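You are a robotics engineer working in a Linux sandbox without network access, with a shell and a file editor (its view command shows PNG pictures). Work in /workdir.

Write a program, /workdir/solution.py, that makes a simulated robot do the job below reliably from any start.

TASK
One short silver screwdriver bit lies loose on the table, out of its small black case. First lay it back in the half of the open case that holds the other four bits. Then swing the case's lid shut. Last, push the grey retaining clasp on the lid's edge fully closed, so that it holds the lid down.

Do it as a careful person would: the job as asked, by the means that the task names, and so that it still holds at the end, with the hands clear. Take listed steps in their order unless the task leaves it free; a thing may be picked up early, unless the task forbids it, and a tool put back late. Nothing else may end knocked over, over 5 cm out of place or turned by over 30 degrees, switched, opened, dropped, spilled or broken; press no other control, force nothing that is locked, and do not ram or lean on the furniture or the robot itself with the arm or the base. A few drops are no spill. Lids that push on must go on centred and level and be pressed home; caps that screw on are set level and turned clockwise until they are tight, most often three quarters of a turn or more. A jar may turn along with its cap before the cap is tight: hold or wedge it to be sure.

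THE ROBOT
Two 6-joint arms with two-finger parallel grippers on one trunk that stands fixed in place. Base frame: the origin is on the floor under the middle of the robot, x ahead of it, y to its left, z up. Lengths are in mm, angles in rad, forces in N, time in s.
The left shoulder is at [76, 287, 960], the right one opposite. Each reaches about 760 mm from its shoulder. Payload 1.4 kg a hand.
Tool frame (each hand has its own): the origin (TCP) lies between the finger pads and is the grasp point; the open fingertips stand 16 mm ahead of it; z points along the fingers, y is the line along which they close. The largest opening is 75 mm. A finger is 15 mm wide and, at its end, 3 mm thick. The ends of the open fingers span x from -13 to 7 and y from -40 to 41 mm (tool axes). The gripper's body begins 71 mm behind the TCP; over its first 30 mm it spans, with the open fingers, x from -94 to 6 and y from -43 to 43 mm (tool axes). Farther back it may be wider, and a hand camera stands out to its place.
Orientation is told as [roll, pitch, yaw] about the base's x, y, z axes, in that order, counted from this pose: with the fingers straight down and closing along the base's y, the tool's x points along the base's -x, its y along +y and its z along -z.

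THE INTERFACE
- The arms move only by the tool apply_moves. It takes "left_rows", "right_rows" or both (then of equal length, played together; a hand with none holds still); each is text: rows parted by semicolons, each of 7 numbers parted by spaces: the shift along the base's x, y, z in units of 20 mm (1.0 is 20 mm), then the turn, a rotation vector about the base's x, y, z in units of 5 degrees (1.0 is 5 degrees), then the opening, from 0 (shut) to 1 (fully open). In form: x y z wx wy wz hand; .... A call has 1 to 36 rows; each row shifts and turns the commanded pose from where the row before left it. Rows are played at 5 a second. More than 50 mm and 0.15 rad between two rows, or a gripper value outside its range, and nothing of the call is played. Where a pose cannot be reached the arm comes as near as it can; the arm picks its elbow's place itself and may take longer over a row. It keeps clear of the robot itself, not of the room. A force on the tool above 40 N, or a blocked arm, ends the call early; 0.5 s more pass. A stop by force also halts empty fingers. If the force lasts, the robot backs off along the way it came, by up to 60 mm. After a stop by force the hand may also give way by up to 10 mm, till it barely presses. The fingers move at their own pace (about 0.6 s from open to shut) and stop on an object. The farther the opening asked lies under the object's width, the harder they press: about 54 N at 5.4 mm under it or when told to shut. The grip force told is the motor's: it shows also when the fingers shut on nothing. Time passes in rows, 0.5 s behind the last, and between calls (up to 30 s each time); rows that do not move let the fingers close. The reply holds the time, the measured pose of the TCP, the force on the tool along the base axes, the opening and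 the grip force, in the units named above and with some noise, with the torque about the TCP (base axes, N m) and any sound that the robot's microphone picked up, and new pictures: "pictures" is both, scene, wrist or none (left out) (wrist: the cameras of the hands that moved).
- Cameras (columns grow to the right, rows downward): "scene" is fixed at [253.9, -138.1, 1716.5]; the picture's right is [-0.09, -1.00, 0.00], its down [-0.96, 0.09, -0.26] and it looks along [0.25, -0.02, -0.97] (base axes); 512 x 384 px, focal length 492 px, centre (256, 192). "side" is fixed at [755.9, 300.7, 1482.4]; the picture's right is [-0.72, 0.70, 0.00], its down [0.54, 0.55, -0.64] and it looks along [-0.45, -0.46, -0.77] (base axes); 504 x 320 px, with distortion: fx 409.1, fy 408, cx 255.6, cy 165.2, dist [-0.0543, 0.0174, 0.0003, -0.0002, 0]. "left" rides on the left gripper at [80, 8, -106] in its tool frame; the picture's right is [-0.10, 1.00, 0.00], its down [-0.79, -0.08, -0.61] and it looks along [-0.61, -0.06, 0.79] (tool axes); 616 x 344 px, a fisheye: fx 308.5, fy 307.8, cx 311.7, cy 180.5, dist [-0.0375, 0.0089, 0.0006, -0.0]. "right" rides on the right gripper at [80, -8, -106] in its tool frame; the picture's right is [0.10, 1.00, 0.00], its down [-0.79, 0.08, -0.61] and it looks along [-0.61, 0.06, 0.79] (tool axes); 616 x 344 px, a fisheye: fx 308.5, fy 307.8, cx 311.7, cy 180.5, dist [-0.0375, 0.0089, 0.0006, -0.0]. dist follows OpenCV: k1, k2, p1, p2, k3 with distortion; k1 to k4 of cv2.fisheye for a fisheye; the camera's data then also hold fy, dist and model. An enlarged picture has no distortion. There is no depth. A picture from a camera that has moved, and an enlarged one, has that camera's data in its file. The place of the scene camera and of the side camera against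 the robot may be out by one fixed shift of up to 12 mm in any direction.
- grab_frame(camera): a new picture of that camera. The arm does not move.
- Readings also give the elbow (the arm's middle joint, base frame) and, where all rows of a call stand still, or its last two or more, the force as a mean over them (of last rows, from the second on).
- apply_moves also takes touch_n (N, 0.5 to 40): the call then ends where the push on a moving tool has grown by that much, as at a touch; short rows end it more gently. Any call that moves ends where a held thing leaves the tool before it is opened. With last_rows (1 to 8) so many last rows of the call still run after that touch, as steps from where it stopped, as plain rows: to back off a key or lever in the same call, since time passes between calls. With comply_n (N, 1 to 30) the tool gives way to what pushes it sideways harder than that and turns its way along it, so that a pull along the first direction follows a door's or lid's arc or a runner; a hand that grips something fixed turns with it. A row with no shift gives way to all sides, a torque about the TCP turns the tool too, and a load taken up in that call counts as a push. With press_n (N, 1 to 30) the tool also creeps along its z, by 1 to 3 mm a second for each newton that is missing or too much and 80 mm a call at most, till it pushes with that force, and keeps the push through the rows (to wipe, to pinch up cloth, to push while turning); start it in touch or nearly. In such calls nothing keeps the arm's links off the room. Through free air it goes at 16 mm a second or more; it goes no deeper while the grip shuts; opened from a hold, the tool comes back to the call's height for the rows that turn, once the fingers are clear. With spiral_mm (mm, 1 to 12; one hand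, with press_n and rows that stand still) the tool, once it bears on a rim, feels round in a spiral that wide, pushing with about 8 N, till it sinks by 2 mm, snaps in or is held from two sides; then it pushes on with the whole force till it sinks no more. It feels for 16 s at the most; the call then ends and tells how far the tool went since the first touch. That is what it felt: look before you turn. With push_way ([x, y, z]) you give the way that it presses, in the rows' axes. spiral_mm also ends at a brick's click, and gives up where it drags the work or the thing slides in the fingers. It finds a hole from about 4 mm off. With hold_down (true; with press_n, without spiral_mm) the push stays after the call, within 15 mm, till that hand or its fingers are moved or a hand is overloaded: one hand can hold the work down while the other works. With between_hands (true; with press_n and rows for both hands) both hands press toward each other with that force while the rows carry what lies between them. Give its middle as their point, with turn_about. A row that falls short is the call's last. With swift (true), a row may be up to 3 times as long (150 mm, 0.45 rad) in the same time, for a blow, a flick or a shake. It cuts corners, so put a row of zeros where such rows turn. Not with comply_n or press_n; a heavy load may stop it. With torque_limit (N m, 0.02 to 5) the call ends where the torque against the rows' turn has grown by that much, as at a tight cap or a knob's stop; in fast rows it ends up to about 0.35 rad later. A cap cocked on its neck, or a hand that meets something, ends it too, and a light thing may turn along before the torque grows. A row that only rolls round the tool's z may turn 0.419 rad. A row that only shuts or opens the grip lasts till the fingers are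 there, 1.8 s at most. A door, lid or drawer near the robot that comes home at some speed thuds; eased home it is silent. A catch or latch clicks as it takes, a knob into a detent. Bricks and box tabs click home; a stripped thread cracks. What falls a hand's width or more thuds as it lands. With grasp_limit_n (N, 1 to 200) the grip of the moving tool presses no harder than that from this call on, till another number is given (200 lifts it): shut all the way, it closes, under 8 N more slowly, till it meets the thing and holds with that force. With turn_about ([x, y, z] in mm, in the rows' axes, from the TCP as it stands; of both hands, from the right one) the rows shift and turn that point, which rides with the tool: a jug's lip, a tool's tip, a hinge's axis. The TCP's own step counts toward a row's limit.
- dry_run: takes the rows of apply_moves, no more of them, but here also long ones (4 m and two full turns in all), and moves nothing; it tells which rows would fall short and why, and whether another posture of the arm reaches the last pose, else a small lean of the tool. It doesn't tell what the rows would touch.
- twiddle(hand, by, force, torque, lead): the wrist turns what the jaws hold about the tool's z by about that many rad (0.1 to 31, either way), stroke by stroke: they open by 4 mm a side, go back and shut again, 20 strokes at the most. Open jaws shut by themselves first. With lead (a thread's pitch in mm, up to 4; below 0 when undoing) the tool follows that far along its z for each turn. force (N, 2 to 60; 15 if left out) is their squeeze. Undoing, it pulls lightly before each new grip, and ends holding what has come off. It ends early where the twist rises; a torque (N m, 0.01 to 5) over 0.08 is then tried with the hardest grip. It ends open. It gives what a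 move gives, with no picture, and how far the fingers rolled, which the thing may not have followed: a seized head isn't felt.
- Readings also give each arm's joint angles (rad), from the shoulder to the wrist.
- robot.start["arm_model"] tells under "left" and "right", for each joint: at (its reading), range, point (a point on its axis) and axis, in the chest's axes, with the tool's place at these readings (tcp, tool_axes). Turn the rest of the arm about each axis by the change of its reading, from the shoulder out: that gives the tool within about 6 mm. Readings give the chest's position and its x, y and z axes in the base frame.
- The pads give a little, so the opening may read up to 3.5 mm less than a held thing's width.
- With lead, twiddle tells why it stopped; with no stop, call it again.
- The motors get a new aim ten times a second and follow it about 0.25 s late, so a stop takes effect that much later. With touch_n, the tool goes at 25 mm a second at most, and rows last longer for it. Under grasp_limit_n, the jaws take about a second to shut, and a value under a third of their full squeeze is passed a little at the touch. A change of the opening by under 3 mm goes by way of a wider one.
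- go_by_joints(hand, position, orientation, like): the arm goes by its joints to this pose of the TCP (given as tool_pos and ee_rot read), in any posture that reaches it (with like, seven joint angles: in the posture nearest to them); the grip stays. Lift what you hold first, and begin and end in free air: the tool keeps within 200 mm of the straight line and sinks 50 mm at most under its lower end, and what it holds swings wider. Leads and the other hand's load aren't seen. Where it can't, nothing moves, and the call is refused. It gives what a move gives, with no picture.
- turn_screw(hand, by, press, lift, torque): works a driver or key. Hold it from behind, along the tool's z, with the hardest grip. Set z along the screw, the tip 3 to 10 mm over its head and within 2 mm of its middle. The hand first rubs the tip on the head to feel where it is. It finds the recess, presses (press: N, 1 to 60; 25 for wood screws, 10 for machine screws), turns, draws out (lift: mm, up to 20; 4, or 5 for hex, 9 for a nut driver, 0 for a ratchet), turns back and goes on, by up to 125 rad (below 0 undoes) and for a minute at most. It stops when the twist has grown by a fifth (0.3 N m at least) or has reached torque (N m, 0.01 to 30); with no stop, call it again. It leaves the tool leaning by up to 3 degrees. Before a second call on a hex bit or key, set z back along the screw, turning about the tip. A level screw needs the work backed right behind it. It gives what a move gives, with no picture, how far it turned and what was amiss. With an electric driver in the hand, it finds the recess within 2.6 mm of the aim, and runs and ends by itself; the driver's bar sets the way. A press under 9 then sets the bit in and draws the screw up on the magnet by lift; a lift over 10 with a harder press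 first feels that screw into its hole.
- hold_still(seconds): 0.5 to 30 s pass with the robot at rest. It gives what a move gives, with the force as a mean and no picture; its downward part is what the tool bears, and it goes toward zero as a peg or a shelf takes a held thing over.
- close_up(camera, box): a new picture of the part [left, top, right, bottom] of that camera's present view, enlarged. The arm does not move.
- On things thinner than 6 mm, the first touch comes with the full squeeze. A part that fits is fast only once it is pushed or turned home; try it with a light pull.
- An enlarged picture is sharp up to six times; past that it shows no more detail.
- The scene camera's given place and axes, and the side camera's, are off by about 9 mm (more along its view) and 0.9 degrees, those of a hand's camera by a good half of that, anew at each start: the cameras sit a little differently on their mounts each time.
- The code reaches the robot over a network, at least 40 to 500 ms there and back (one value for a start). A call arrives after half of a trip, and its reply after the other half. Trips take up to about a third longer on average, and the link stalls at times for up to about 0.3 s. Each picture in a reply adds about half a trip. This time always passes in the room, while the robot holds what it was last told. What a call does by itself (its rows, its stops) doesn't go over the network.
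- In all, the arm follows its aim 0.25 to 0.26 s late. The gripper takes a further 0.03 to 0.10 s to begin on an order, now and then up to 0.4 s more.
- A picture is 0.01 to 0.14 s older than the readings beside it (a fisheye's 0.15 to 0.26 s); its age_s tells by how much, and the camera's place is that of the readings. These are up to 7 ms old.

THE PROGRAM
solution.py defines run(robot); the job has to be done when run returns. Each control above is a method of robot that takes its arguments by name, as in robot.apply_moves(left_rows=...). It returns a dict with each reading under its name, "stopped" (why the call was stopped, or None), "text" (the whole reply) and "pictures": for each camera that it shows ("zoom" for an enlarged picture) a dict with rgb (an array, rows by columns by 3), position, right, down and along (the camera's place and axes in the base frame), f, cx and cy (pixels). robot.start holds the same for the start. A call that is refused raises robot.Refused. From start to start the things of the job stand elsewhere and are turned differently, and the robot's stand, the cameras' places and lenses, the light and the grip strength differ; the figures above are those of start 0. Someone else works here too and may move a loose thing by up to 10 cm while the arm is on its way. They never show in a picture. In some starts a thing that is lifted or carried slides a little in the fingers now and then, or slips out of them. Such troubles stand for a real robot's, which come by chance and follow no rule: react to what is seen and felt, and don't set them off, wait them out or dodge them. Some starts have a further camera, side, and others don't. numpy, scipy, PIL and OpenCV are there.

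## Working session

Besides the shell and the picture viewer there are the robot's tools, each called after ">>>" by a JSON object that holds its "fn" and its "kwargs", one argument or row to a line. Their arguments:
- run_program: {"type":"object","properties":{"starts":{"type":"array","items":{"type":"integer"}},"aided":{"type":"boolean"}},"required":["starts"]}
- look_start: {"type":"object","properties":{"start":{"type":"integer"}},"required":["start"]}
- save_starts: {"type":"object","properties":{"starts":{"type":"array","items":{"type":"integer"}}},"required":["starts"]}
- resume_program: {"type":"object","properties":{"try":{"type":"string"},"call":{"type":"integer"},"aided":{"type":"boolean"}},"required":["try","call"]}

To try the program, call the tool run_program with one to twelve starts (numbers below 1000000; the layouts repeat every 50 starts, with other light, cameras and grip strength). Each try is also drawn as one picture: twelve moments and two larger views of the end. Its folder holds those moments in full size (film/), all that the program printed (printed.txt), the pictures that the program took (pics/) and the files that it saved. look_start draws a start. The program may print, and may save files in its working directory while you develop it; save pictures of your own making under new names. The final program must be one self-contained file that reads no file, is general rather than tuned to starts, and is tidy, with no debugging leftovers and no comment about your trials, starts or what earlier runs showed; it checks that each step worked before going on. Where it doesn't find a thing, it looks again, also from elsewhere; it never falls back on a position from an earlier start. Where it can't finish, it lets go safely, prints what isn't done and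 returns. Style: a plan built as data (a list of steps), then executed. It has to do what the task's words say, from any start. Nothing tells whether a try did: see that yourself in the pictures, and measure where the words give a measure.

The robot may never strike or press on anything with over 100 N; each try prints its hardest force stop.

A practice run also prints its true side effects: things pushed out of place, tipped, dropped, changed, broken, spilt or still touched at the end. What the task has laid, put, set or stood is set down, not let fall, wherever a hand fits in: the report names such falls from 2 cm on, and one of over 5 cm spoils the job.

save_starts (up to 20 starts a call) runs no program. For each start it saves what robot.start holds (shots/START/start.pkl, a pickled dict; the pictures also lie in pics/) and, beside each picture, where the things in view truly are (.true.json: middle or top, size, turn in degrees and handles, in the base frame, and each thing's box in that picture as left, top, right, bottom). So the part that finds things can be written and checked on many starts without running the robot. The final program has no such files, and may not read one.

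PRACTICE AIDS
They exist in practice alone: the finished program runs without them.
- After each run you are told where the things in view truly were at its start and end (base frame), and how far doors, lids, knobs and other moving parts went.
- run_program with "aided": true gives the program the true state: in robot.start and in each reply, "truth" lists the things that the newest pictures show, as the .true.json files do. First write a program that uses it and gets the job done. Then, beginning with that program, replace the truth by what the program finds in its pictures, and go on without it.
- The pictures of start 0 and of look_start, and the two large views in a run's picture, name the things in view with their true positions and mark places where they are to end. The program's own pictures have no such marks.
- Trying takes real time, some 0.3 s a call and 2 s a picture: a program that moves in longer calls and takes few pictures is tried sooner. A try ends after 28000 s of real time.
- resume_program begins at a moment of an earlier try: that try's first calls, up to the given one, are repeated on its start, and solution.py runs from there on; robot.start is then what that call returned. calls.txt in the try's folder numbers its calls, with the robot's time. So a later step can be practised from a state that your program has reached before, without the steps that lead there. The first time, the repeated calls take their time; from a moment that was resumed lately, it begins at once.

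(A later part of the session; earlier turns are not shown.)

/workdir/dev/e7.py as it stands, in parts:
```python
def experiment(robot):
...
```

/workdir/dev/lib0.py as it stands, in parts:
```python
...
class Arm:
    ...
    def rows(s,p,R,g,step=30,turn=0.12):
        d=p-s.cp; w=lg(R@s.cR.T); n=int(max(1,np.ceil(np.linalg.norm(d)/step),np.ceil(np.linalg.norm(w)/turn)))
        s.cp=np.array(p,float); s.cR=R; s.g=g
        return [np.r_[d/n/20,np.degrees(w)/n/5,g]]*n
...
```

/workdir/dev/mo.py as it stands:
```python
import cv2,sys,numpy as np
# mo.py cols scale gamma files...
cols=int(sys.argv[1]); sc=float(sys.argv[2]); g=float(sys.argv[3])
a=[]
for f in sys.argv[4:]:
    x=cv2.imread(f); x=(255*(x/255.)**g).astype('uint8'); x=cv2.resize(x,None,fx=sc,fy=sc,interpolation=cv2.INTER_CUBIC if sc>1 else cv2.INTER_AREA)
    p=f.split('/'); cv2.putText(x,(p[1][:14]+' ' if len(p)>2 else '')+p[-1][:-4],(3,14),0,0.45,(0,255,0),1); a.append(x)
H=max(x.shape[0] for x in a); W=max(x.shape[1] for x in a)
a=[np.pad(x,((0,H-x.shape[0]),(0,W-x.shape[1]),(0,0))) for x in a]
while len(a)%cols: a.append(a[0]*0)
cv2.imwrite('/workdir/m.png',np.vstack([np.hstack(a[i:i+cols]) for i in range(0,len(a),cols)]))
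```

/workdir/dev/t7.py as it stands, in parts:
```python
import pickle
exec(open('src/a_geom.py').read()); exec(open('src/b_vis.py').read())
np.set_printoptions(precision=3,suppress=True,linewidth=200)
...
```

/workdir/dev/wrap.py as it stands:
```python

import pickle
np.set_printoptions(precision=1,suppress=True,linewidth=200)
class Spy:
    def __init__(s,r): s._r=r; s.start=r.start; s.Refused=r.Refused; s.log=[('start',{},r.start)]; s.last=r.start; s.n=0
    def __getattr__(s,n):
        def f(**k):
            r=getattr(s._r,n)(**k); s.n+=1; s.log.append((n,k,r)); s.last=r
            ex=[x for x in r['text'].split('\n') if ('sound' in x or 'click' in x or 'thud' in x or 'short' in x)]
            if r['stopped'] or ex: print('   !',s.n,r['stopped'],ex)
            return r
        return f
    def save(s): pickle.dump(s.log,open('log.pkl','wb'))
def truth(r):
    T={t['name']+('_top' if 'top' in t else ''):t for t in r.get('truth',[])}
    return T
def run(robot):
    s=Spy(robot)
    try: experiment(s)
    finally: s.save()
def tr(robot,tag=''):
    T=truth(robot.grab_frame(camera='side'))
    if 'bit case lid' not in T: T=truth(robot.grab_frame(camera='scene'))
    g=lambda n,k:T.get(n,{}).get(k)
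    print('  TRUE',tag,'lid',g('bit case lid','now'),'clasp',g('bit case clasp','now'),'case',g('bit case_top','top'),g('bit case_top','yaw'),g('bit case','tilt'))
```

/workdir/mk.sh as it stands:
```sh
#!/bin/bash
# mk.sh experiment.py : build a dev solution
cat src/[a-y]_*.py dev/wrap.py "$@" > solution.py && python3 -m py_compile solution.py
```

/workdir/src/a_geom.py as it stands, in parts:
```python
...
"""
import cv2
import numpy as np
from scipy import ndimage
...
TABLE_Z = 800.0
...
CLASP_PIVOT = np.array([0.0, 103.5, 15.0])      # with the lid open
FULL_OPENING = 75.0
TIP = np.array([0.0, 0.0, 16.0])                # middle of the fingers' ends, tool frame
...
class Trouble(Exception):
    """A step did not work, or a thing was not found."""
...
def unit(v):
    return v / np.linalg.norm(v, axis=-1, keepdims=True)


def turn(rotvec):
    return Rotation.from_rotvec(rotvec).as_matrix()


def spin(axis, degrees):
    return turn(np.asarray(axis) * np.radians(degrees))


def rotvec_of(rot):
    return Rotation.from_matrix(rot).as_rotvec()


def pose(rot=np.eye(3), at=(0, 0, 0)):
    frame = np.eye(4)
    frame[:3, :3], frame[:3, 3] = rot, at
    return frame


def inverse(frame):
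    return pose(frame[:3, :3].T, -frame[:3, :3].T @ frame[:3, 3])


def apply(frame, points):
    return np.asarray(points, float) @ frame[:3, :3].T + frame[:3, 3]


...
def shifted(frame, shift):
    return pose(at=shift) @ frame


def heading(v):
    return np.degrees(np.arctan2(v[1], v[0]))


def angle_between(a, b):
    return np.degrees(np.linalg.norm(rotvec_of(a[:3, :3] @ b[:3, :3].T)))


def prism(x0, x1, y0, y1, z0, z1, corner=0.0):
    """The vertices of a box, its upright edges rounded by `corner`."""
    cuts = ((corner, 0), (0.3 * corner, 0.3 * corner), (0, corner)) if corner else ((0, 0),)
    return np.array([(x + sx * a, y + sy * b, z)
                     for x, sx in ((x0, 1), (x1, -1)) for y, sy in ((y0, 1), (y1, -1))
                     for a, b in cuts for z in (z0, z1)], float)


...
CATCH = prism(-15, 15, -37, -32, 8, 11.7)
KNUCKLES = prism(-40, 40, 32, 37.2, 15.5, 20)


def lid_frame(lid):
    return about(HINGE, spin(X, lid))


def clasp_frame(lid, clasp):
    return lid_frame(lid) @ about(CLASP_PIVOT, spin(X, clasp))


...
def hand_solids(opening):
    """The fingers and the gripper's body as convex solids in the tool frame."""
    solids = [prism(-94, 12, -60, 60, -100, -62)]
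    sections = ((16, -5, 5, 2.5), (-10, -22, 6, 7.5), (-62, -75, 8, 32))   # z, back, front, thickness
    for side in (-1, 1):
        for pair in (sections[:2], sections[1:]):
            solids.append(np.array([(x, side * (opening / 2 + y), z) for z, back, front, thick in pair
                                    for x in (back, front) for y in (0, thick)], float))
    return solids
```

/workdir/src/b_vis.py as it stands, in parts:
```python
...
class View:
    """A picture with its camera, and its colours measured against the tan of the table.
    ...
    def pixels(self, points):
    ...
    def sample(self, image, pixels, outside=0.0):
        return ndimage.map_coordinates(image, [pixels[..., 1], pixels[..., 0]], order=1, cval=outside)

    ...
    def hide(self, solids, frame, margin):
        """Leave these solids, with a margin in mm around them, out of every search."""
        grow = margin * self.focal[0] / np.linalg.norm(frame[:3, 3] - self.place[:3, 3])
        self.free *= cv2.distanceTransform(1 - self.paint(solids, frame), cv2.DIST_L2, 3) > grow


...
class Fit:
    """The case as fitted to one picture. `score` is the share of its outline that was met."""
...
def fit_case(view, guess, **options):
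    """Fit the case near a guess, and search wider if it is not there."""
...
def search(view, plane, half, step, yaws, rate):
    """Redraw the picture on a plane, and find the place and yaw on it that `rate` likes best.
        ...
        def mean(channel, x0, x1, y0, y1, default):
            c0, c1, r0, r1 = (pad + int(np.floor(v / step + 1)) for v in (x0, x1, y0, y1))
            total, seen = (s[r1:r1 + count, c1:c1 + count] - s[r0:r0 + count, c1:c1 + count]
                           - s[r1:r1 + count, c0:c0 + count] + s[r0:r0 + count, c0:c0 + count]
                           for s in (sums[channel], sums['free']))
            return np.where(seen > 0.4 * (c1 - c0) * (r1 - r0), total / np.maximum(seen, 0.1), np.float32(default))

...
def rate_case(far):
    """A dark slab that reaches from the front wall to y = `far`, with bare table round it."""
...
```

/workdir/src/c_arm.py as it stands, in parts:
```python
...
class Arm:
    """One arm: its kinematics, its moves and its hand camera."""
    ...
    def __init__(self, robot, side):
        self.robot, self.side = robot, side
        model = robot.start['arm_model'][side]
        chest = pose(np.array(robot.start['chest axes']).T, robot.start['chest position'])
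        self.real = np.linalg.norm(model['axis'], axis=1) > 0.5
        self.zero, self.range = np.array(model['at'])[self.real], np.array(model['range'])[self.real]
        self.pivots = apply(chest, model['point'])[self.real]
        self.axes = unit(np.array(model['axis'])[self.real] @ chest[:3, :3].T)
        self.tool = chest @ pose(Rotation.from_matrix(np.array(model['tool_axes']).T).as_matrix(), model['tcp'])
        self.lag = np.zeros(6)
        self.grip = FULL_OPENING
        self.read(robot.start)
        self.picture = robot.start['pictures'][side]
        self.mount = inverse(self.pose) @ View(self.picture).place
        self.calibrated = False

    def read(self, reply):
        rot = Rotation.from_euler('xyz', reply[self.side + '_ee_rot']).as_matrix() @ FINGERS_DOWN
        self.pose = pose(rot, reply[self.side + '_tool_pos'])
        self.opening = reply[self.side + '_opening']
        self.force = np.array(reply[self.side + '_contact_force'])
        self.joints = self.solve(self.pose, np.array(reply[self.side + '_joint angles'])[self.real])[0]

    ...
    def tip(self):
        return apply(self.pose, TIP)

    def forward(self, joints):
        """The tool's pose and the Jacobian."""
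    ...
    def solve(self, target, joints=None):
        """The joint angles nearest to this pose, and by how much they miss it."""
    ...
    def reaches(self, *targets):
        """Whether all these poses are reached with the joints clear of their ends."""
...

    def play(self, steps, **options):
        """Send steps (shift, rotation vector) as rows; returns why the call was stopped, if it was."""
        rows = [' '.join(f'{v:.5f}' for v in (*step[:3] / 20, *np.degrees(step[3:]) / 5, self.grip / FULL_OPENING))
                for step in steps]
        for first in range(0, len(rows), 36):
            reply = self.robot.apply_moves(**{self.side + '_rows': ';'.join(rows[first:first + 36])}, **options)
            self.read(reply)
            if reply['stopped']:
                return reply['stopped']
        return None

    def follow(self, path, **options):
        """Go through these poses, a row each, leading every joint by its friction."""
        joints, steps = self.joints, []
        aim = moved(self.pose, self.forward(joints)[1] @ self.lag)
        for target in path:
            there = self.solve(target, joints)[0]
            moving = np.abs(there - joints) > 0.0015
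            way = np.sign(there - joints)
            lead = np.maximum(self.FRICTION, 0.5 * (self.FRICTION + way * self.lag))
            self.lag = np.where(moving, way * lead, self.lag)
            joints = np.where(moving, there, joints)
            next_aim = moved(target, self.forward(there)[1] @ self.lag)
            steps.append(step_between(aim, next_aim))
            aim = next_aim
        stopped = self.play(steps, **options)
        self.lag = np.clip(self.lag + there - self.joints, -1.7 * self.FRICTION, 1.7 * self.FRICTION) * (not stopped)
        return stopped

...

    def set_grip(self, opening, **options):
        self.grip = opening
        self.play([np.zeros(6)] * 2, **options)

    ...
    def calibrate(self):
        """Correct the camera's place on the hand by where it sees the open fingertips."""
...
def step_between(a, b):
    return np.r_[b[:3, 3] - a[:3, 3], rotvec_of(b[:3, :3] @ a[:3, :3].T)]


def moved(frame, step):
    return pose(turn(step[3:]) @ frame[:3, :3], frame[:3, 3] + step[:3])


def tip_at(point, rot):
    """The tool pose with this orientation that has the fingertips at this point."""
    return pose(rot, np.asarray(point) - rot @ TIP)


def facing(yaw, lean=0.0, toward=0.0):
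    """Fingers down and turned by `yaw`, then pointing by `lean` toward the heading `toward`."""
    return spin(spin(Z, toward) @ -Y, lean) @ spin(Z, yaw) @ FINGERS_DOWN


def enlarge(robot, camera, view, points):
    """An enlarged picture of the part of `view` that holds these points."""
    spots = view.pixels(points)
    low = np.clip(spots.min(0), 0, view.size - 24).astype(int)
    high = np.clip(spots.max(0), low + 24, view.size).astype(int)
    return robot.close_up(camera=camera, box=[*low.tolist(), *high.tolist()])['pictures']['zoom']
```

```bash
cd /workdir; python3 - <<'E'
s=open('src/c_arm.py').read()
s=s.replace('''        self.lag = np.zeros(6)
        self.grip''','''        self.lag = np.zeros(6)
        self.heard = ''
        self.grip''')
s=s.replace('''            self.read(reply)
            if reply['stopped']:''','''            self.read(reply)
            self.heard += ''.join(line for line in reply['text'].splitlines() if line.startswith('heard'))
            if reply['stopped']:''')
a=s.index("    def follow(self"); b=s.index("    def set_grip")
s=s[:a]+'''    def follow(self, path, pressing=False):
        """Go through these poses, a row each, leading every joint by its friction.

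        What is left at the end counts as sag and is made up for, unless the hand is pressing.
        """
        joints, steps = self.joints, []
        aim = moved(self.pose, self.forward(joints)[1] @ self.lag)
        for target in path:
            there = self.solve(target, joints)[0]
            moving = np.abs(there - joints) > 0.0015
            way = np.sign(there - joints)
            lead = np.clip(0.5 * (self.FRICTION + way * self.lag), self.FRICTION, 1.35 * self.FRICTION)
            self.lag = np.where(moving, way * lead, np.clip(self.lag, -1.7 * self.FRICTION, 1.7 * self.FRICTION))
            joints = np.where(moving, there, joints)
            next_aim = moved(target, self.forward(there)[1] @ self.lag)
            steps += split(step_between(aim, next_aim))
            aim = next_aim
        stopped = self.play(steps)
        self.lag += there - self.joints
        if not pressing:
            self.lag = np.clip(self.lag, -1.7 * self.FRICTION, 1.7 * self.FRICTION)
        if stopped:
            self.lag[:] = 0
            raise Trouble(f'the {self.side} arm was stopped: {stopped}')

    def line(self, target, step):
        """Poses from here to the target: straight for the fingertips, or by the joints for a wide turn."""
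        first, last = self.joints, self.solve(target)[0]
        end, angle = apply(target, TIP), angle_between(self.pose, target)
        count = int(max(np.linalg.norm(end - self.tip) / step, np.abs(last - first)[[0, 3, 4, 5]].sum() / 0.11)) + 1
        path = []
        for share in np.arange(1, count) / count:
            point = self.tip + share * (end - self.tip)
            rot = turn(share * step_between(self.pose, target)[3:]) @ self.pose[:3, :3]
            if angle > 20:
                frame = self.forward(first + share * (last - first))[0]
                rot, point[:2] = frame[:3, :3], apply(frame, TIP)[:2]
            path.append(tip_at(point, rot))
        return path + [target]

    def move(self, target, step=30, pressing=False):
        self.follow(self.line(target, step), pressing)

    def rise(self, height, step=15):
        """Go straight up till the fingertips are at least this high over the table."""
        if self.tip[2] < TABLE_Z + height - 3:
            self.move(shifted(self.pose, (TABLE_Z + height - self.tip[2]) * Z), step)

    def miss(self, target):
        return np.linalg.norm(self.tip - apply(target, TIP)) + 0.4 * angle_between(self.pose, target)

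    def settle(self, target, within=1.4, step=20):
        """Move, and then work off what friction and sag have left."""
        for _ in range(6):
            self.move(target, step)
            if self.miss(target) < within:
                return

    def touch_down(self):
        """Lower the fingers till they rest lightly on what is under them."""
        above, stalls = self.pose, 0
        for _ in range(9):
            height = self.tip[2]
            self.move(shifted(above, (height - 9 - apply(above, TIP)[2]) * Z), 3, pressing=True)
            print('    touch', self.tip, self.force)  #dbg
            stalls = stalls + 1 if height - self.tip[2] < 5 else 0
            if stalls and height - self.tip[2] < 2.5 * stalls - 1.5:
                return
        raise Trouble('the fingers did not meet the table')

'''+s[b:]
s=s.replace('''def moved(frame''','''def split(step):
    """A step as so many equal rows as keep within a row's limits."""
    count = int(max(np.linalg.norm(step[:3]) / 48, np.linalg.norm(step[3:]) / 0.145)) + 1
    return [step / count] * count


def moved(frame''')
s=s.replace('''def facing(''','''def finger_at(point, rot, opening):
    """The tool pose with this orientation that has the lower finger's end at this point."""
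    return tip_at(point + rot[:, 1] * np.sign(rot[2, 1]) * opening / 2, rot)


def facing(''')
s=s.replace('''    def set_grip(self, opening, **options):
        self.grip = opening
        self.play([np.zeros(6)] * 2, **options)''','''    def set_grip(self, opening):
        self.grip = opening
        self.play([np.zeros(6)] * 3)''')
s=s.replace("def play(self, steps, **options):","def play(self, steps):").replace("';'.join(rows[first:first + 36])}, **options)","';'.join(rows[first:first + 36])})")
open('src/c_arm.py','w').write(s)
s=open('src/a_geom.py').read()
s=s.replace("solids = [prism(-94, 12, -60, 60, -100, -62)]","solids = [prism(-94, 12, -60, 60, -100, -62)]")
s=s.replace("FULL_OPENING = 75.0","SLOTS = (-30.0, -15.0, 0.0, 15.0, 30.0)         # x of the five slots\nBIT_RADIUS = 3.2\nFULL_OPENING = 75.0")
open('src/a_geom.py','w').write(s)
E
cat > src/d_job.py <<'E'

# ---------------------------------------------------------------- the job

class Job:
    """What is known of the scene, and the actions that the plan is made of."""

    PARKING = {'left': [(380, 300, 890), (370, 240, 890), (400, 370, 900), (360, 170, 890)],
               'right': [(370, -410, 890), (380, -330, 890), (360, -470, 890), (360, -250, 890)]}
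    LOOKOUTS = [('right', (330, -270, 960)), ('right', (330, -80, 960)), ('left', (330, 120, 960))]

    def __init__(self, robot):
        self.robot = robot
        self.arms = {side: Arm(robot, side) for side in ('left', 'right')}
        self.fixed = {name: View(robot.start['pictures'][name])
                      for name in ('scene', 'side') if name in robot.start['pictures']}
        self.case = None        # as the last wide look showed it; each arm has its own fit, arm.case
        self.filled = None      # which slots hold a bit
        self.bit = None         # the loose bit: origin in its middle, x toward its dark tip
        self.picker = None      # the arm that carries the bit
        self.pitch = self.lay_rot = self.slot = self.overhang = None

    # ---- looking

    def look(self, camera, points=None):
        if camera in self.arms:
            return self.arms[camera].look(points)
        if points is None:
            view = View(self.robot.grab_frame(camera=camera)['pictures'][camera])
        else:
            view = View(enlarge(self.robot, camera, self.fixed[camera], points))
        for arm in self.arms.values():
            view.hide(hand_solids(arm.opening) + [CAMERA_STALK], arm.pose, 22)
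        return view

    def cameras(self):
        """One camera after another: the fixed ones, then the hands' from above the table."""
        yield from self.fixed
        for side, point in self.LOOKOUTS:
            arm = self.arms[side]
            arm.rise(90)
            arm.move(tip_at(point, facing(0)))
            yield from (side, 'scene')
            self.park(arm)

    def find_case(self):
        """Find the case, open or shut, and see which slots hold a bit."""
        for camera in self.cameras():
            view, guesses = self.look(camera), []
            states = [(0, 102, range(0, 360, 10))]
            if self.case:
                states.append((180, 35, heading(self.case.frame[:3, 0]) + np.arange(-60, 61, 10)))
            for lid, far, yaws in states:
                score, frame = search(view, pose(at=(450, 0, TABLE_Z + 12)), 380, 3, yaws, rate_case(far))
                guesses.append((score, lid, shifted(frame, -12 * Z)))
            score, lid, frame = max(guesses, key=lambda guess: guess[0])
            print('  case', camera, [round(float(g[0]), 2) for g in guesses], frame[:3, 3])  #dbg
            if score < 0.25:
                continue
            view = self.look(camera, apply(frame, prism(-80, 80, -80, 70 if lid else 150, 0, 35)))
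            fit = max((fit_case(view, Fit(frame, lid, clasp), free_clasp=True) for clasp in (0, 85)[:1 + (lid > 0)]),
                      key=lambda fit: fit.score)
            print('  fit %.2f %d clasp %.0f' % (fit.score, fit.count, fit.clasp), fit.frame[:3, 3])  #dbg
            if fit.score > 0.55:
                self.filled = None if lid else filled_slots(view, fit.frame)
                self.case = Fit(pose(spin(Z, heading(fit.frame[:3, 0])), on_table(view, fit.frame[:3, 3])),
                                lid, fit.clasp)
                for arm in self.arms.values():
                    arm.case = self.case
                return
        raise Trouble('the case was not found')

    def find_bit(self):
        for camera in self.cameras():
            plane = pose(at=(450, -80, TABLE_Z + BIT_RADIUS))
            score, self.bit = search(self.look(camera), plane, 380, 1.5, range(0, 360, 10), rate_bit)
            print('  bit', camera, '%.2f' % score, self.bit[:3, 3], heading(self.bit[:3, 0]))  #dbg
            if score > 0.3:
                return
        raise Trouble('the loose bit was not found')

    def see_case(self, arm, **options):
        """Fit the case in this hand's picture."""
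        far = 135 if arm.case.lid < 90 else 50
        view = arm.look(apply(arm.case.frame, prism(-72, 72, -68, far, 0, 38)))
        fit = fit_case(view, arm.case, **options)
        print('  %s sees %.2f %d lid %.0f clasp %.0f tip' % (arm.side, fit.score, fit.count, fit.lid, fit.clasp), apply(inverse(fit.frame), arm.tip), 'tilt', np.degrees(rotvec_of(fit.frame[:3, :3])))  #dbg
        if fit.score < 0.5 or fit.count < 50:
            raise Trouble(f'the {arm.side} hand does not see the case where it should be')
        arm.case = fit

    def aim(self, arm, target, within, step=20, looks=3, **options):
        """Bring the hand to a pose given in the case's frame, looking till it is there."""
        for _ in range(looks):
            arm.settle(arm.case.frame @ target, step=step)
            self.see_case(arm, **options)
            if arm.miss(arm.case.frame @ target) < within:
                return
        arm.settle(arm.case.frame @ target, step=step)

    def see_bit(self, half, height):
        """Find the bit in the hand's picture, near where it was, lying at this height as the arm reads it."""
        plane = pose(at=(*self.bit[:2, 3], height))
        view = self.picker.look(apply(plane, prism(-half, half, -half, half, 0, 0)))
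        score, frame = search(view, plane, half, half / 80, range(0, 360, 8), rate_bit)
        score, frame = search(view, frame, 45, 0.5, np.arange(-7.5, 8, 1.5), rate_bit)
        print('  hand sees bit %.2f' % score, apply(inverse(self.picker.pose), frame[:3, 3]), heading(frame[:3, 0]))  #dbg
        if score < 0.25:
            raise Trouble('the hand does not see the bit where it should be')
        self.bit = frame

    # ---- getting ready

    def park(self, arm):
        arm.rise(70)
        arm.grip = 55
        arm.move(tip_at(self.PARKING[arm.side][0], facing(0, 10)))

    def clear_hands(self):
        for arm in self.arms.values():
            self.park(arm)

    def calibrate_hands(self):
        for arm in self.arms.values():
            for point in self.PARKING[arm.side]:
                if not arm.calibrated:
                    arm.grip = 55
                    arm.move(tip_at(point, facing(0, 10)))
                    arm.calibrate()
            if not arm.calibrated:
                raise Trouble(f'the {arm.side} camera does not show its fingertips')
            if np.linalg.norm(arm.tip - self.PARKING[arm.side][0]) > 30:
                self.park(arm)

    # ---- the bit

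    def grasp(self, arm, pitch):
        """The most upright pose in which this arm can take the bit by its shaft, or None."""
        point = apply(self.bit, (-4, 0, -BIT_RADIUS))
        for roll in (0, 5, -5, 10, -10, 15, -15):
            yaws = (heading(self.bit[:3, 0]) + np.array([0, 180]) - 45 + 180) % 360 - 180 + 45
            for yaw in sorted(yaws, key=lambda yaw: abs(yaw - 45)):
                target = tip_at(point, rolled(yaw, pitch, roll))
                if arm.reaches(target, shifted(target, 50 * Z), shifted(target, 10 * unit(point - arm.pivots[0]))):
                    return target
        return None

    def choose_grasp(self):
        """Choose the arm and the lean of its hand so that it reaches both the bit and the empty slot."""
        empty = [x for x, filled in zip(SLOTS, self.filled) if not filled]
        if not empty:
            raise Trouble('the case has no empty slot')
        self.slot = empty[0]
        leans = sorted(product((0, 10, 20), range(-35, 36, 5)), key=lambda lean: lean[0] + 1.3 * abs(lean[1]))
        for side in ('right', 'left') if self.bit[1, 3] < 100 else ('left', 'right'):
            arm = self.arms[side]
            for (pitch, roll), yaw in product(leans, (90, -90)):
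                rot = rolled(yaw, pitch, roll)
                poses = [self.case.frame @ tip_at((self.slot + dx, dy, z), rot)
                         for dx, dy, z in ((15, 15, 10), (15, -15, 10), (0, 0, 50))]
                if arm.reaches(*poses) and self.grasp(arm, pitch) is not None:
                    self.picker, self.pitch, self.lay_rot = arm, pitch, rot
                    print('  plan', side, pitch, roll, yaw, self.filled)  #dbg
                    return
        raise Trouble('no arm reaches both the bit and the case')

    def visit_slot(self):
        """See with the empty hand where the slot is, so that the bit can be carried there low."""
        self.picker.grip = 24
        self.picker.move(self.picker.case.frame @ tip_at((self.slot, 0, 55), self.lay_rot))
        self.see_case(self.picker)

    def over_bit(self, height):
        target = self.grasp(self.picker, self.pitch)
        if target is None:
            raise Trouble('the bit is out of reach')
        return shifted(target, height * Z)

    def pick_bit(self):
        arm = self.picker
        arm.move(self.over_bit(55))
        self.see_bit(110, self.bit[2, 3])
        arm.settle(self.over_bit(50), within=3)
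        arm.settle(self.over_bit(26), within=2)
        self.see_bit(50, self.bit[2, 3])
        arm.settle(self.over_bit(24))
        for _ in range(4):
            arm.touch_down()
            self.see_bit(45, arm.tip[2] + BIT_RADIUS - 0.3 - 5.5 * np.sin(np.radians(self.pitch)))
            along, across, _ = apply(inverse(self.bit), arm.tip)
            askew = np.degrees(np.arcsin(arm.pose[:3, 1] @ self.bit[:3, 0]))
            print('  at bit', along, across, askew)  #dbg
            if -11 < along < 2 and abs(across) < 4.5 and abs(askew) < 7:
                break
            arm.move(shifted(arm.pose, 12 * Z), 6)
            arm.settle(self.over_bit(12))
        else:
            raise Trouble('the fingers did not come to stand round the bit')
        self.overhang = -along * np.sign(arm.pose[:3, 0] @ self.bit[:3, 0])
        arm.set_grip(0)
        print('  gripped', arm.opening, arm.tip)  #dbg
        arm.move(shifted(arm.pose, 20 * Z), 5)
        self.check_hold()

    def check_hold(self):
        print('  hold', self.picker.opening)  #dbg
        self.picker.look(apply(self.picker.pose, prism(-35, 45, -30, 30, 0, 20)))  #dbg
        if not 2 < self.picker.opening < 9:
            raise Trouble('the bit is not between the fingers')

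    def over_slot(self, height):
        """The pose, in the case's frame, that has the held bit over the middle of the slot."""
        return tip_at((self.slot, -self.overhang * np.sign(self.lay_rot[1, 0]), height), self.lay_rot)

    def lay_bit(self):
        arm = self.picker
        arm.move(shifted(arm.pose, 12 * Z), 6)
        arm.move(arm.case.frame @ self.over_slot(32), 20)
        self.check_hold()
        self.see_case(arm)
        self.aim(arm, self.over_slot(23), 2.0, step=8)
        self.aim(arm, self.over_slot(12), 2.0, step=4)
        self.check_hold()
        arm.set_grip(11)
        arm.move(shifted(arm.pose, 45 * Z), 6)
        self.see_case(arm)  #dbg

    def bit_is_in(self):
        return self.filled is not None and all(self.filled)

    # ---- the lid and the clasp

    def sides(self):
        """The arm on the hinge's side of the case, and the one on the catch's side."""
        return [self.arms[side] for side in ('left', 'right')[::1 if self.case.frame[1, 1] > 0 else -1]]

    def slant(self, arm, toward, lean, opening, points):
        """An orientation in the case's frame, leaning about toward this heading, that reaches these points."""
        for swing, side in product((0, 10, -10, 20, -20, 30, -30), (90, -90)):
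            rot = facing(toward + swing + side, lean, toward + swing)
            if arm.reaches(*(self.case.frame @ finger_at(np.add(point, (dx, 0, 0)), rot, opening)
                             for point in points for dx in (-20, 20))):
                return rot
        raise Trouble(f'the {arm.side} arm cannot reach round the case')

    def swing_lid(self):
        """One hand lifts the lid by the clasp and tips it onto the other, which lowers it."""
        lifter, catcher = self.sides()
        rest = apply(lid_frame(140), (20, 112, 17))
        rot = self.slant(catcher, 90, 50, 0, [rest, (20, -70, 10)])
        catcher.grip = 0
        self.aim(catcher, tip_at(rest, rot), 3)
        lowering = [tip_at(apply(lid_frame(angle), (20, 113, 17)), rot) for angle in np.arange(142, 181, 2.5)]
        lowering += [tip_at((20, y, z), rot) for y, z in ((-45, 16), (-47, 13), (-50, 11), (-54, 10), (-60, 11), (-68, 14))]

        lifter.grip, under = 40, (-22, 111, 9)
        rot = self.slant(lifter, -90, 50, 40, [(-22, 140, 5), apply(lid_frame(120), under)])
        self.aim(lifter, finger_at((-22, 140, 45), rot, 40), 8, looks=2)
        self.aim(lifter, finger_at((-22, 135, 8), rot, 40), 2.5)
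        lifter.move(lifter.case.frame @ finger_at((-22, 112, 7.5), rot, 40), 6)
        lifter.follow([lifter.case.frame @ finger_at(apply(lid_frame(angle), under), rot, 40)
                       for angle in np.r_[0:100:5, 100:123:2.5]])
        tr(self.robot, 'tipped')  #dbg
        lifter.move(shifted(lifter.pose, lifter.case.frame[:3, :3] @ (0, 70, 25)))
        catcher.follow([catcher.case.frame @ target for target in lowering])
        tr(self.robot, 'lowered')  #dbg

    def lid_is_shut(self):
        return self.case.lid > 177

    def push_clasp(self):
        """Shut fingertips swing the clasp down and in, beside the catch."""
        arm = self.sides()[1]
        rot = self.slant(arm, 90, 45, 0, [(22, -30, 5), (0, -80, 60)])
        arm.grip = 0
        self.aim(arm, tip_at((10, -75, 55), rot), 8, looks=2, free_clasp=True)
        self.aim(arm, tip_at((22, -49, 29), rot), 2.5, free_clasp=True)
        arm.heard = ''
        arc = [tip_at(apply(clasp_frame(180, angle), (22, 117, 13.5)), rot) for angle in range(0, 91, 10)]
        arm.follow([arm.case.frame @ target for target in arc], pressing=True)
        for y in (-34, -31.5, -29):
            tr(self.robot, 'pushed ' + arm.heard)  #dbg
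            if 'click' not in arm.heard:
                arm.move(arm.case.frame @ tip_at((22, y, 8), rot), 2, pressing=True)
        arm.move(arm.case.frame @ tip_at((22, -60, 14), rot), 8)
        arm.case.clasp = 85
        self.aim(arm, tip_at((0, -75, 45), rot), 10, looks=1, free_clasp=True)

    def clasp_is_closed(self):
        return 'click' in self.sides()[1].heard and self.case.lid > 177 and self.case.clasp > 60

    def let_go(self):
        pass

    def hands_are_ready(self):
        return self.case is not None


Step = namedtuple('Step', 'goal actions done')

PLAN = [
    Step('find the case', [Job.calibrate_hands, Job.find_case], Job.hands_are_ready),
    Step('lay the bit in the case',
         [Job.find_bit, Job.choose_grasp, Job.visit_slot, Job.pick_bit, Job.lay_bit], Job.bit_is_in),
    Step('swing the lid shut', [Job.swing_lid], Job.lid_is_shut),
    Step('push the clasp closed', [Job.push_clasp], Job.clasp_is_closed),
]


def carry_out(job, step, tries=4):
    for _ in range(tries):
        print('STEP', step.goal)  #dbg
        try:
            for action in step.actions:
                action(job)
        except Trouble as trouble:
            print(f'{step.goal}: {trouble}')
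        job.clear_hands()
        job.find_case()
        if step.done(job):
            return True
    return False


def run(robot):
    job = Job(robot)
    for number, step in enumerate(PLAN):
        if not carry_out(job, step):
            print('Not done:', '; '.join(step.goal for step in PLAN[number:]))
            return
    print('Done: the bit is in the case, the lid is shut and the clasp is closed.')
E
cat >> src/b_vis.py <<'E'


def filled_slots(view, frame):
    """For each slot of the open case, whether a silver shaft lies in it."""
    def brightness(x, y, z):
        points = [(x + dx, y + dy, z) for dx in np.arange(-2.5, 3, 1) for dy in range(-6, 7, 2)]
        return view.sample(view.light, view.pixels(apply(frame, points))).mean()

    shafts = np.array([max(brightness(x + dx, 0, 8.5) for dx in (-3, 0, 3)) for x in SLOTS])
    floor = np.median([brightness(x, 69, 3) for x in SLOTS])
    print('  slots', shafts.round(2).tolist(), round(float(floor), 2))  #dbg
    return list(shafts > floor + 0.4 * (np.median(shafts) - floor))


def on_table(view, point):
    """The point of the table that is seen in the same direction."""
    eye = view.place[:3, 3]
    return eye + (point - eye) * (TABLE_Z - eye[2]) / (point[2] - eye[2])
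E
python3 - <<'E'
s=open('/workdir/src/a_geom.py').read()
s=s.replace("import cv2\n","from collections import namedtuple\nfrom itertools import product\n\nimport cv2\n")
s=s.replace("KNUCKLES = prism(-40, 40, 32, 37.2, 15.5, 20)\n","KNUCKLES = prism(-40, 40, 32, 37.2, 15.5, 20)\nCAMERA_STALK = prism(0, 100, -20, 20, -135, -85)     # tool frame\n")
open('/workdir/src/a_geom.py','w').write(s)
s=open('/workdir/src/c_arm.py').read()
s=s.replace('''def enlarge(''','''def rolled(yaw, pitch, roll):
    """Fingers down at this yaw, pitched away from the hand's camera, then rolled about a held bit."""
    return spin(spin(Z, yaw) @ X, roll) @ facing(yaw, pitch, yaw)


def enlarge(''')
s=s.replace("        self.heard = ''\n","        self.heard = ''\n        self.case = None\n",1)
open('/workdir/src/c_arm.py','w').write(s)
s=open('/workdir/dev/wrap.py').read()
s=s.replace('''def run(robot):
    s=Spy(robot)
    try: experiment(s)''','''experiment=run
def run(robot):
    s=Spy(robot)
    try: experiment(s)''')
s=s.replace("def tr(robot,tag=''):\n","def tr(robot,tag=''):\n    if 'truth' not in robot.start: return\n")
open('/workdir/dev/wrap.py','w').write(s)
E
./mk.sh
```

```text
(no output)
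```

>>> {"fn": "run_program", "kwargs": {
  "starts": [4],
  "aided": true
}}

```text
start 4: the program ran to its end; ended at 187 s after 141 calls; force stops 0; side effects: none; picture: runs/013_start4/film.png
truly, at the start (base frame, mm): narrow slotted bit middle [518.0, -181.0, 803.0], turned 147.0 degrees; bit case top [500.0, 0.0, 803.0], turned -90.0 degrees; bit case lid middle [500.0, 69.0, 805.0], turned to -0.0 degrees (shut 180.0, open 0.0); bit case clasp middle [500.0, 114.0, 815.0], turned to -0.0 degrees (shut 90.0, open 0.0); small cross-head bit middle [485.0, 0.0, 807.0], turned -90.0 degrees; wide slotted bit middle [500.0, 0.0, 807.0], turned -90.0 degrees; bit case middle [500.0, -2.0, 809.0], turned -90.0 degrees; large cross-head bit middle [515.0, 0.0, 807.0], turned -90.0 degrees; hex bit middle [530.0, 0.0, 807.0], turned -90.0 degrees
truly, at the end (base frame, mm): narrow slotted bit middle [472.0, -3.0, 807.0], turned -88.0 degrees; bit case top [501.0, -1.0, 803.0], turned -88.0 degrees; bit case lid middle [501.0, -1.0, 831.0], turned to 180.0 degrees (shut 180.0, open 0.0); bit case clasp middle [502.0, -46.0, 821.0], turned to 0.0 degrees (shut 90.0, open 0.0); sanding block middle [630.0, 460.0, 815.0], turned -10.0 degrees; ash test board middle [690.0, 320.0, 821.0], turned 0.0 degrees; small cross-head bit middle [486.0, -1.0, 807.0], turned -88.0 degrees; guitar tone knob middle [670.0, -283.0, 853.0], turned to 150.0 degrees (shut 0.0, open 300.0); bit case middle [501.0, -3.0, 809.0], turned -88.0 degrees; guitar volume knob middle [698.0, -299.0, 853.0], turned to 0.0 degrees (shut 0.0, open 300.0); pickup selector switch middle [727.0, -313.0, 858.0], turned to -28.0 degrees (shut -28.0, open 28.0); yellow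 felt pad middle [720.0, 540.0, 823.0], turned -90.0 degrees; large screwdriver middle [820.0, -518.0, 817.0], turned 24.0 degrees
truly, parts that move: bit case lid turns from 180 (shut) to 0 (open) degrees: -0 at the start, -0 to 180 on the way, 180 at the end; bit case clasp turns from 90 (shut) to 0 (open) degrees: -0 at the start, -0 to 1.7 on the way, 0 at the end; guitar tone knob turns from 0 (shut) to 300 (open) degrees: 150 at the start, 150 to 150 on the way, 150 at the end; guitar volume knob turns from 0 (shut) to 300 (open) degrees: 0 at the start, 0 to 0 on the way, 0 at the end; pickup selector switch turns from -28 (shut) to 28 (open) degrees: -28 at the start, -28 to -28 on the way, -28 at the end
5423279] 0.36
STEP swing the lid shut
  right sees 0.76 161 lid 0 clasp -1 tip [ 30.1 -43.6  60.9] tilt [ 2.7 -1.9  1.2]
  right sees 0.85 181 lid 0 clasp -1 tip [ 21.7 -27.   65.6] tilt [ 2.2 -2.3  1.1]
  right sees 0.86 184 lid 0 clasp -1 tip [ 18.6 -23.4  68.3] tilt [ 2.1 -2.2  0.9]
  left sees 0.86 203 lid 0 clasp -1 tip [-14.5 111.   62.6] tilt [ 0.6  1.5 -2.3]
  left sees 0.91 191 lid 0 clasp -1 tip [-20.9 125.   60.4] tilt [ 0.5  1.5 -2.1]
  left sees 0.90 194 lid 0 clasp -1 tip [-22.1 124.8  23.8] tilt [ 0.5  1.5 -2.3]
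  left sees 0.89 190 lid 0 clasp -1 tip [-21.7 122.3  23. ] tilt [ 0.5  1.6 -2.3]
  TRUE tipped lid 135.5 clasp 1.7 case [501.0, -3.0, 803.0] -89.0 0
   ! 104 None ['heard: thud']
  TRUE lowered lid 180.0 clasp 0.0 case [501.0, -1.0, 803.0] -88.0 0
  case scene [0.55, 0.43] [547.8 -19.3 800. ]
  fit 0.43 111 clasp 0 [576.7  16.8 622. ]
  case side [0.56, 0.38] [442.7  10.4 800. ]
  fit 0.62 135 clasp -30 [300.1 100.4 685. ]
  slots [0.3100000023841858, 0.30000001192092896, 0.30000001192092896, 0.3199999928474426, 0.25] 0.36
STEP swing the lid shut
  right sees 0.47 60 lid 0 clasp -30 tip [ 35.4 -65.2  68.5] tilt [  1.6  -2.6 -91. ]
swing the lid shut: the right hand does not see the case where it should be
  case scene [0.55, 0.37] [547.8 -19.3 800. ]
  fit 0.43 111 clasp 0 [576.7  16.8 622.1]
  case side [0.56, 0.38] [442.7  10.4 800. ]
  fit 0.51 104 clasp 0 [337.6  75.9 713.7]
  case right [0.48, 0.21] [561.  24. 800.]
  fit 0.68 182 clasp -35 [598.2  64.  770.1]
  slots [0.25999999046325684, 0.5099999904632568, 0.550000011920929, 0.5, 0.4399999976158142] 0.36
STEP swing the lid shut
swing the lid shut: the left arm cannot reach round the case
  case scene [0.55, 0.37] [547.8 -19.3 800. ]
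  fit 0.43 111 clasp 0 [576.7  16.7 622.2]
  case side [0.55, 0.38] [442.7  10.4 800. ]
  fit 0.60 132 clasp -26 [301.5  99.5 686.1]
  slots [0.30000001192092896, 0.30000001192092896, 0.30000001192092896, 0.3199999928474426, 0.25] 0.36
STEP swing the lid shut
  right sees 0.47 59 lid 0 clasp -26 tip [ 35.7 -65.3  70.4] tilt [  1.8  -2.5 -91. ]
swing the lid shut: the right hand does not see the case where it should be
  case scene [0.55, 0.37] [547.8 -19.3 800. ]
  fit 0.43 111 clasp 0 [576.7  16.8 621.9]
  case side [0.56, 0.38] [442.7  10.4 800. ]
  fit 0.58 118 clasp -14 [305.   97.3 688.6]
  slots [0.30000001192092896, 0.30000001192092896, 0.30000001192092896, 0.3199999928474426, 0.25] 0.36
Not done: swing the lid shut; push the clasp closed
```

```bash
cd /workdir; head -70 runs/013_start4/printed.txt; sed -n 95,108p runs/013_start4/calls.txt | cut -c1-200; ls runs/013_start4/pics | grep png | tr '\n' ' '
```

```text
STEP find the case
  case scene [0.59] [510. -21. 800.]
  fit 1.00 250 clasp -1 [513.1 -17.  789.7]
  slots [0.3700000047683716, 0.9200000166893005, 0.9300000071525574, 0.9700000286102295, 0.9599999785423279] 0.36
  case scene [0.59, 0.35] [510. -21. 800.]
  fit 1.00 250 clasp -1 [513.1 -16.9 789.7]
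  slots [0.3700000047683716, 0.9100000262260437, 0.9300000071525574, 0.9700000286102295, 0.9599999785423279] 0.36
STEP lay the bit in the case
  bit scene 0.70 [ 528.2 -199.6  803.2] 150.0
  plan right 0 -10 90 [np.False_, np.True_, np.True_, np.True_, np.True_]
  right sees 0.99 102 lid 0 clasp -1 tip [-17.5 -25.6  53.4] tilt [ 2.1 -0.9  0.3]
  hand sees bit 1.00 [19.4 13.5 67.5] 149.00000000000003
  hand sees bit 0.84 [ 2.6 -2.  39.1] 150.5
    touch [ 527.2 -179.3  813. ] [-0.1 -0.3  2. ]
    touch [ 527.2 -178.4  804.2] [7.2 1.1 0.4]
    touch [ 528.1 -181.2  801.3] [-2.3  0.5  3.6]
    touch [ 527.8 -178.7  801. ] [5.3 0.2 6.7]
  hand sees bit 0.54 [ 5.3 -2.1 12.9] -33.5
  at bit 5.086623980233867 2.749820524860411 -4.252981608385592
    touch [ 517.4 -176.   801.3] [6.8 0.9 3.4]
    touch [ 517.7 -176.2  800.6] [4.3 1.3 4.7]
  hand sees bit 0.33 [-3.4  1.1 13.1] 150.5
  at bit 3.5223334169462532 0.8771187019523978 -4.132260171225527
    touch [ 524.6 -179.3  803.7] [-0.6 -0.3  1.3]
    touch [ 524.6 -179.1  801.2] [3.1 0.2 5.9]
    touch [ 524.7 -179.   801.3] [7.9 1.8 6.2]
  hand sees bit 0.43 [ 3.9 -1.6 12.9] 149.00000000000003
  at bit -3.8142498983204405 -1.9496668980581262 1.6110872548268445
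  gripped 5.7 [ 521.2 -182.1  800.4]
  hold 5.7
  hold 5.7
  right sees 0.85 138 lid 0 clasp -1 tip [-31.2   4.8  28.4] tilt [ 2.6 -0.7  0.3]
  right sees 0.83 133 lid 0 clasp -1 tip [-29.6   6.3  23.8] tilt [ 2.6 -0.2  0.3]
  right sees 0.86 133 lid 0 clasp -1 tip [-31.3   2.1  20.7] tilt [ 2.7 -0.2  0.3]
  right sees 0.82 128 lid 0 clasp -1 tip [-30.8   2.7  22.2] tilt [ 2.7 -0.3  0.3]
  right sees 0.85 128 lid 0 clasp -1 tip [-30.6   3.   13.3] tilt [ 2.6 -0.2  0.5]
  hold 5.7
  right sees 0.73 127 lid 0 clasp -1 tip [-29.3   2.3  63.4] tilt [ 2.2 -0.7  0.1]
  case scene [0.59, 0.35] [510. -21. 800.]
  fit 1.00 249 clasp -1 [513.  -17.  789.8]
  slots [0.8199999928474426, 0.9100000262260437, 0.9200000166893005, 0.9700000286102295, 0.9599999785423279] 0.36
STEP swing the lid shut
  right sees 0.76 161 lid 0 clasp -1 tip [ 30.1 -43.6  60.9] tilt [ 2.7 -1.9  1.2]
  right sees 0.85 181 lid 0 clasp -1 tip [ 21.7 -27.   65.6] tilt [ 2.2 -2.3  1.1]
  right sees 0.86 184 lid 0 clasp -1 tip [ 18.6 -23.4  68.3] tilt [ 2.1 -2.2  0.9]
  left sees 0.86 203 lid 0 clasp -1 tip [-14.5 111.   62.6] tilt [ 0.6  1.5 -2.3]
  left sees 0.91 191 lid 0 clasp -1 tip [-20.9 125.   60.4] tilt [ 0.5  1.5 -2.1]
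  left sees 0.90 194 lid 0 clasp -1 tip [-22.1 124.8  23.8] tilt [ 0.5  1.5 -2.3]
  left sees 0.89 190 lid 0 clasp -1 tip [-21.7 122.3  23. ] tilt [ 0.5  1.6 -2.3]
  TRUE tipped lid 135.5 clasp 1.7 case [501.0, -3.0, 803.0] -89.0 0
   ! 104 None ['heard: thud']
  TRUE lowered lid 180.0 clasp 0.0 case [501.0, -1.0, 803.0] -88.0 0
  case scene [0.55, 0.43] [547.8 -19.3 800. ]
  fit 0.43 111 clasp 0 [576.7  16.8 622. ]
  case side [0.56, 0.38] [442.7  10.4 800. ]
  fit 0.62 135 clasp -30 [300.1 100.4 685. ]
  slots [0.3100000023841858, 0.30000001192092896, 0.30000001192092896, 0.3199999928474426, 0.25] 0.36
STEP swing the lid shut
  right sees 0.47 60 lid 0 clasp -30 tip [ 35.4 -65.2  68.5] tilt [  1.6  -2.6 -91. ]
swing the lid shut: the right hand does not see the case where it should be
  case scene [0.55, 0.37] [547.8 -19.3 800. ]
  fit 0.43 111 clasp 0 [576.7  16.8 622.1]
  case side [0.56, 0.38] [442.7  10.4 800. ]
  fit 0.51 104 clasp 0 [337.6  75.9 713.7]
  case right [0.48, 0.21] [561.  24. 800.]
  fit 0.68 182 clasp -35 [598.2  64.  770.1]
  slots [0.25999999046325684, 0.5099999904632568, 0.550000011920929, 0.5, 0.4399999976158142] 0.36
STEP swing the lid shut
swing the lid shut: the left arm cannot reach round the case
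  case scene [0.55, 0.37] [547.8 -19.3 800. ]
95 108.7 s close_up
96 109.9 s apply_moves
97 110.0 s close_up
98 111.0 s apply_moves
99 111.1 s close_up
100 112.7 s apply_moves
101 119.4 s apply_moves
102 119.5 s grab_frame
103 121.3 s apply_moves
104 126.3 s apply_moves
105 126.5 s grab_frame
106 130.1 s apply_moves
107 131.5 s apply_moves
108 136.8 s apply_moves
000_left.png 000_right.png 000_scene.png 000_side.png 002_zoom.png 005_zoom.png 006_scene.png 007_zoom.png 010_scene.png 011_zoom.png 012_scene.png 015_zoom.png 018_zoom.png 022_zoom.png 031_zoom.png 040_zoom.png 049_zoom.png 052_zoom.png 056_zoom.png 057_zoom.png 065_zoom.png 073_zoom.png 078_zoom.png 082_zoom.png 083_zoom.png 087_zoom.png 092_scene.png 093_zoom.png 098_zoom.png 101_zoom.png 107_zoom.png 110_zoom.png 112_zoom.png 114_zoom.png 116_zoom.png 121_side.png 125_side.png 130_scene.png 131_zoom.png 132_side.png 133_zoom.png 137_zoom.png 142_scene.png 143_zoom.png 144_side.png 145_zoom.png 147_right.png 148_zoom.png 152_scene.png 153_zoom.png 154_side.png 155_zoom.png 160_zoom.png 164_scene.png 165_zoom.png 166_side.png 167_zoom.png 
```

```bash
cd /workdir; P=runs/013_start4/pics; python3 dev/mo.py 5 0.52 0.7 $P/0{15,18,22,31,40,49,52,56,57,65,78,82,83,87,93,98}_zoom.png $P/107_zoom.png $P/121_side.png $P/125_side.png $P/131_zoom.png
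```

```text
(no output)
```

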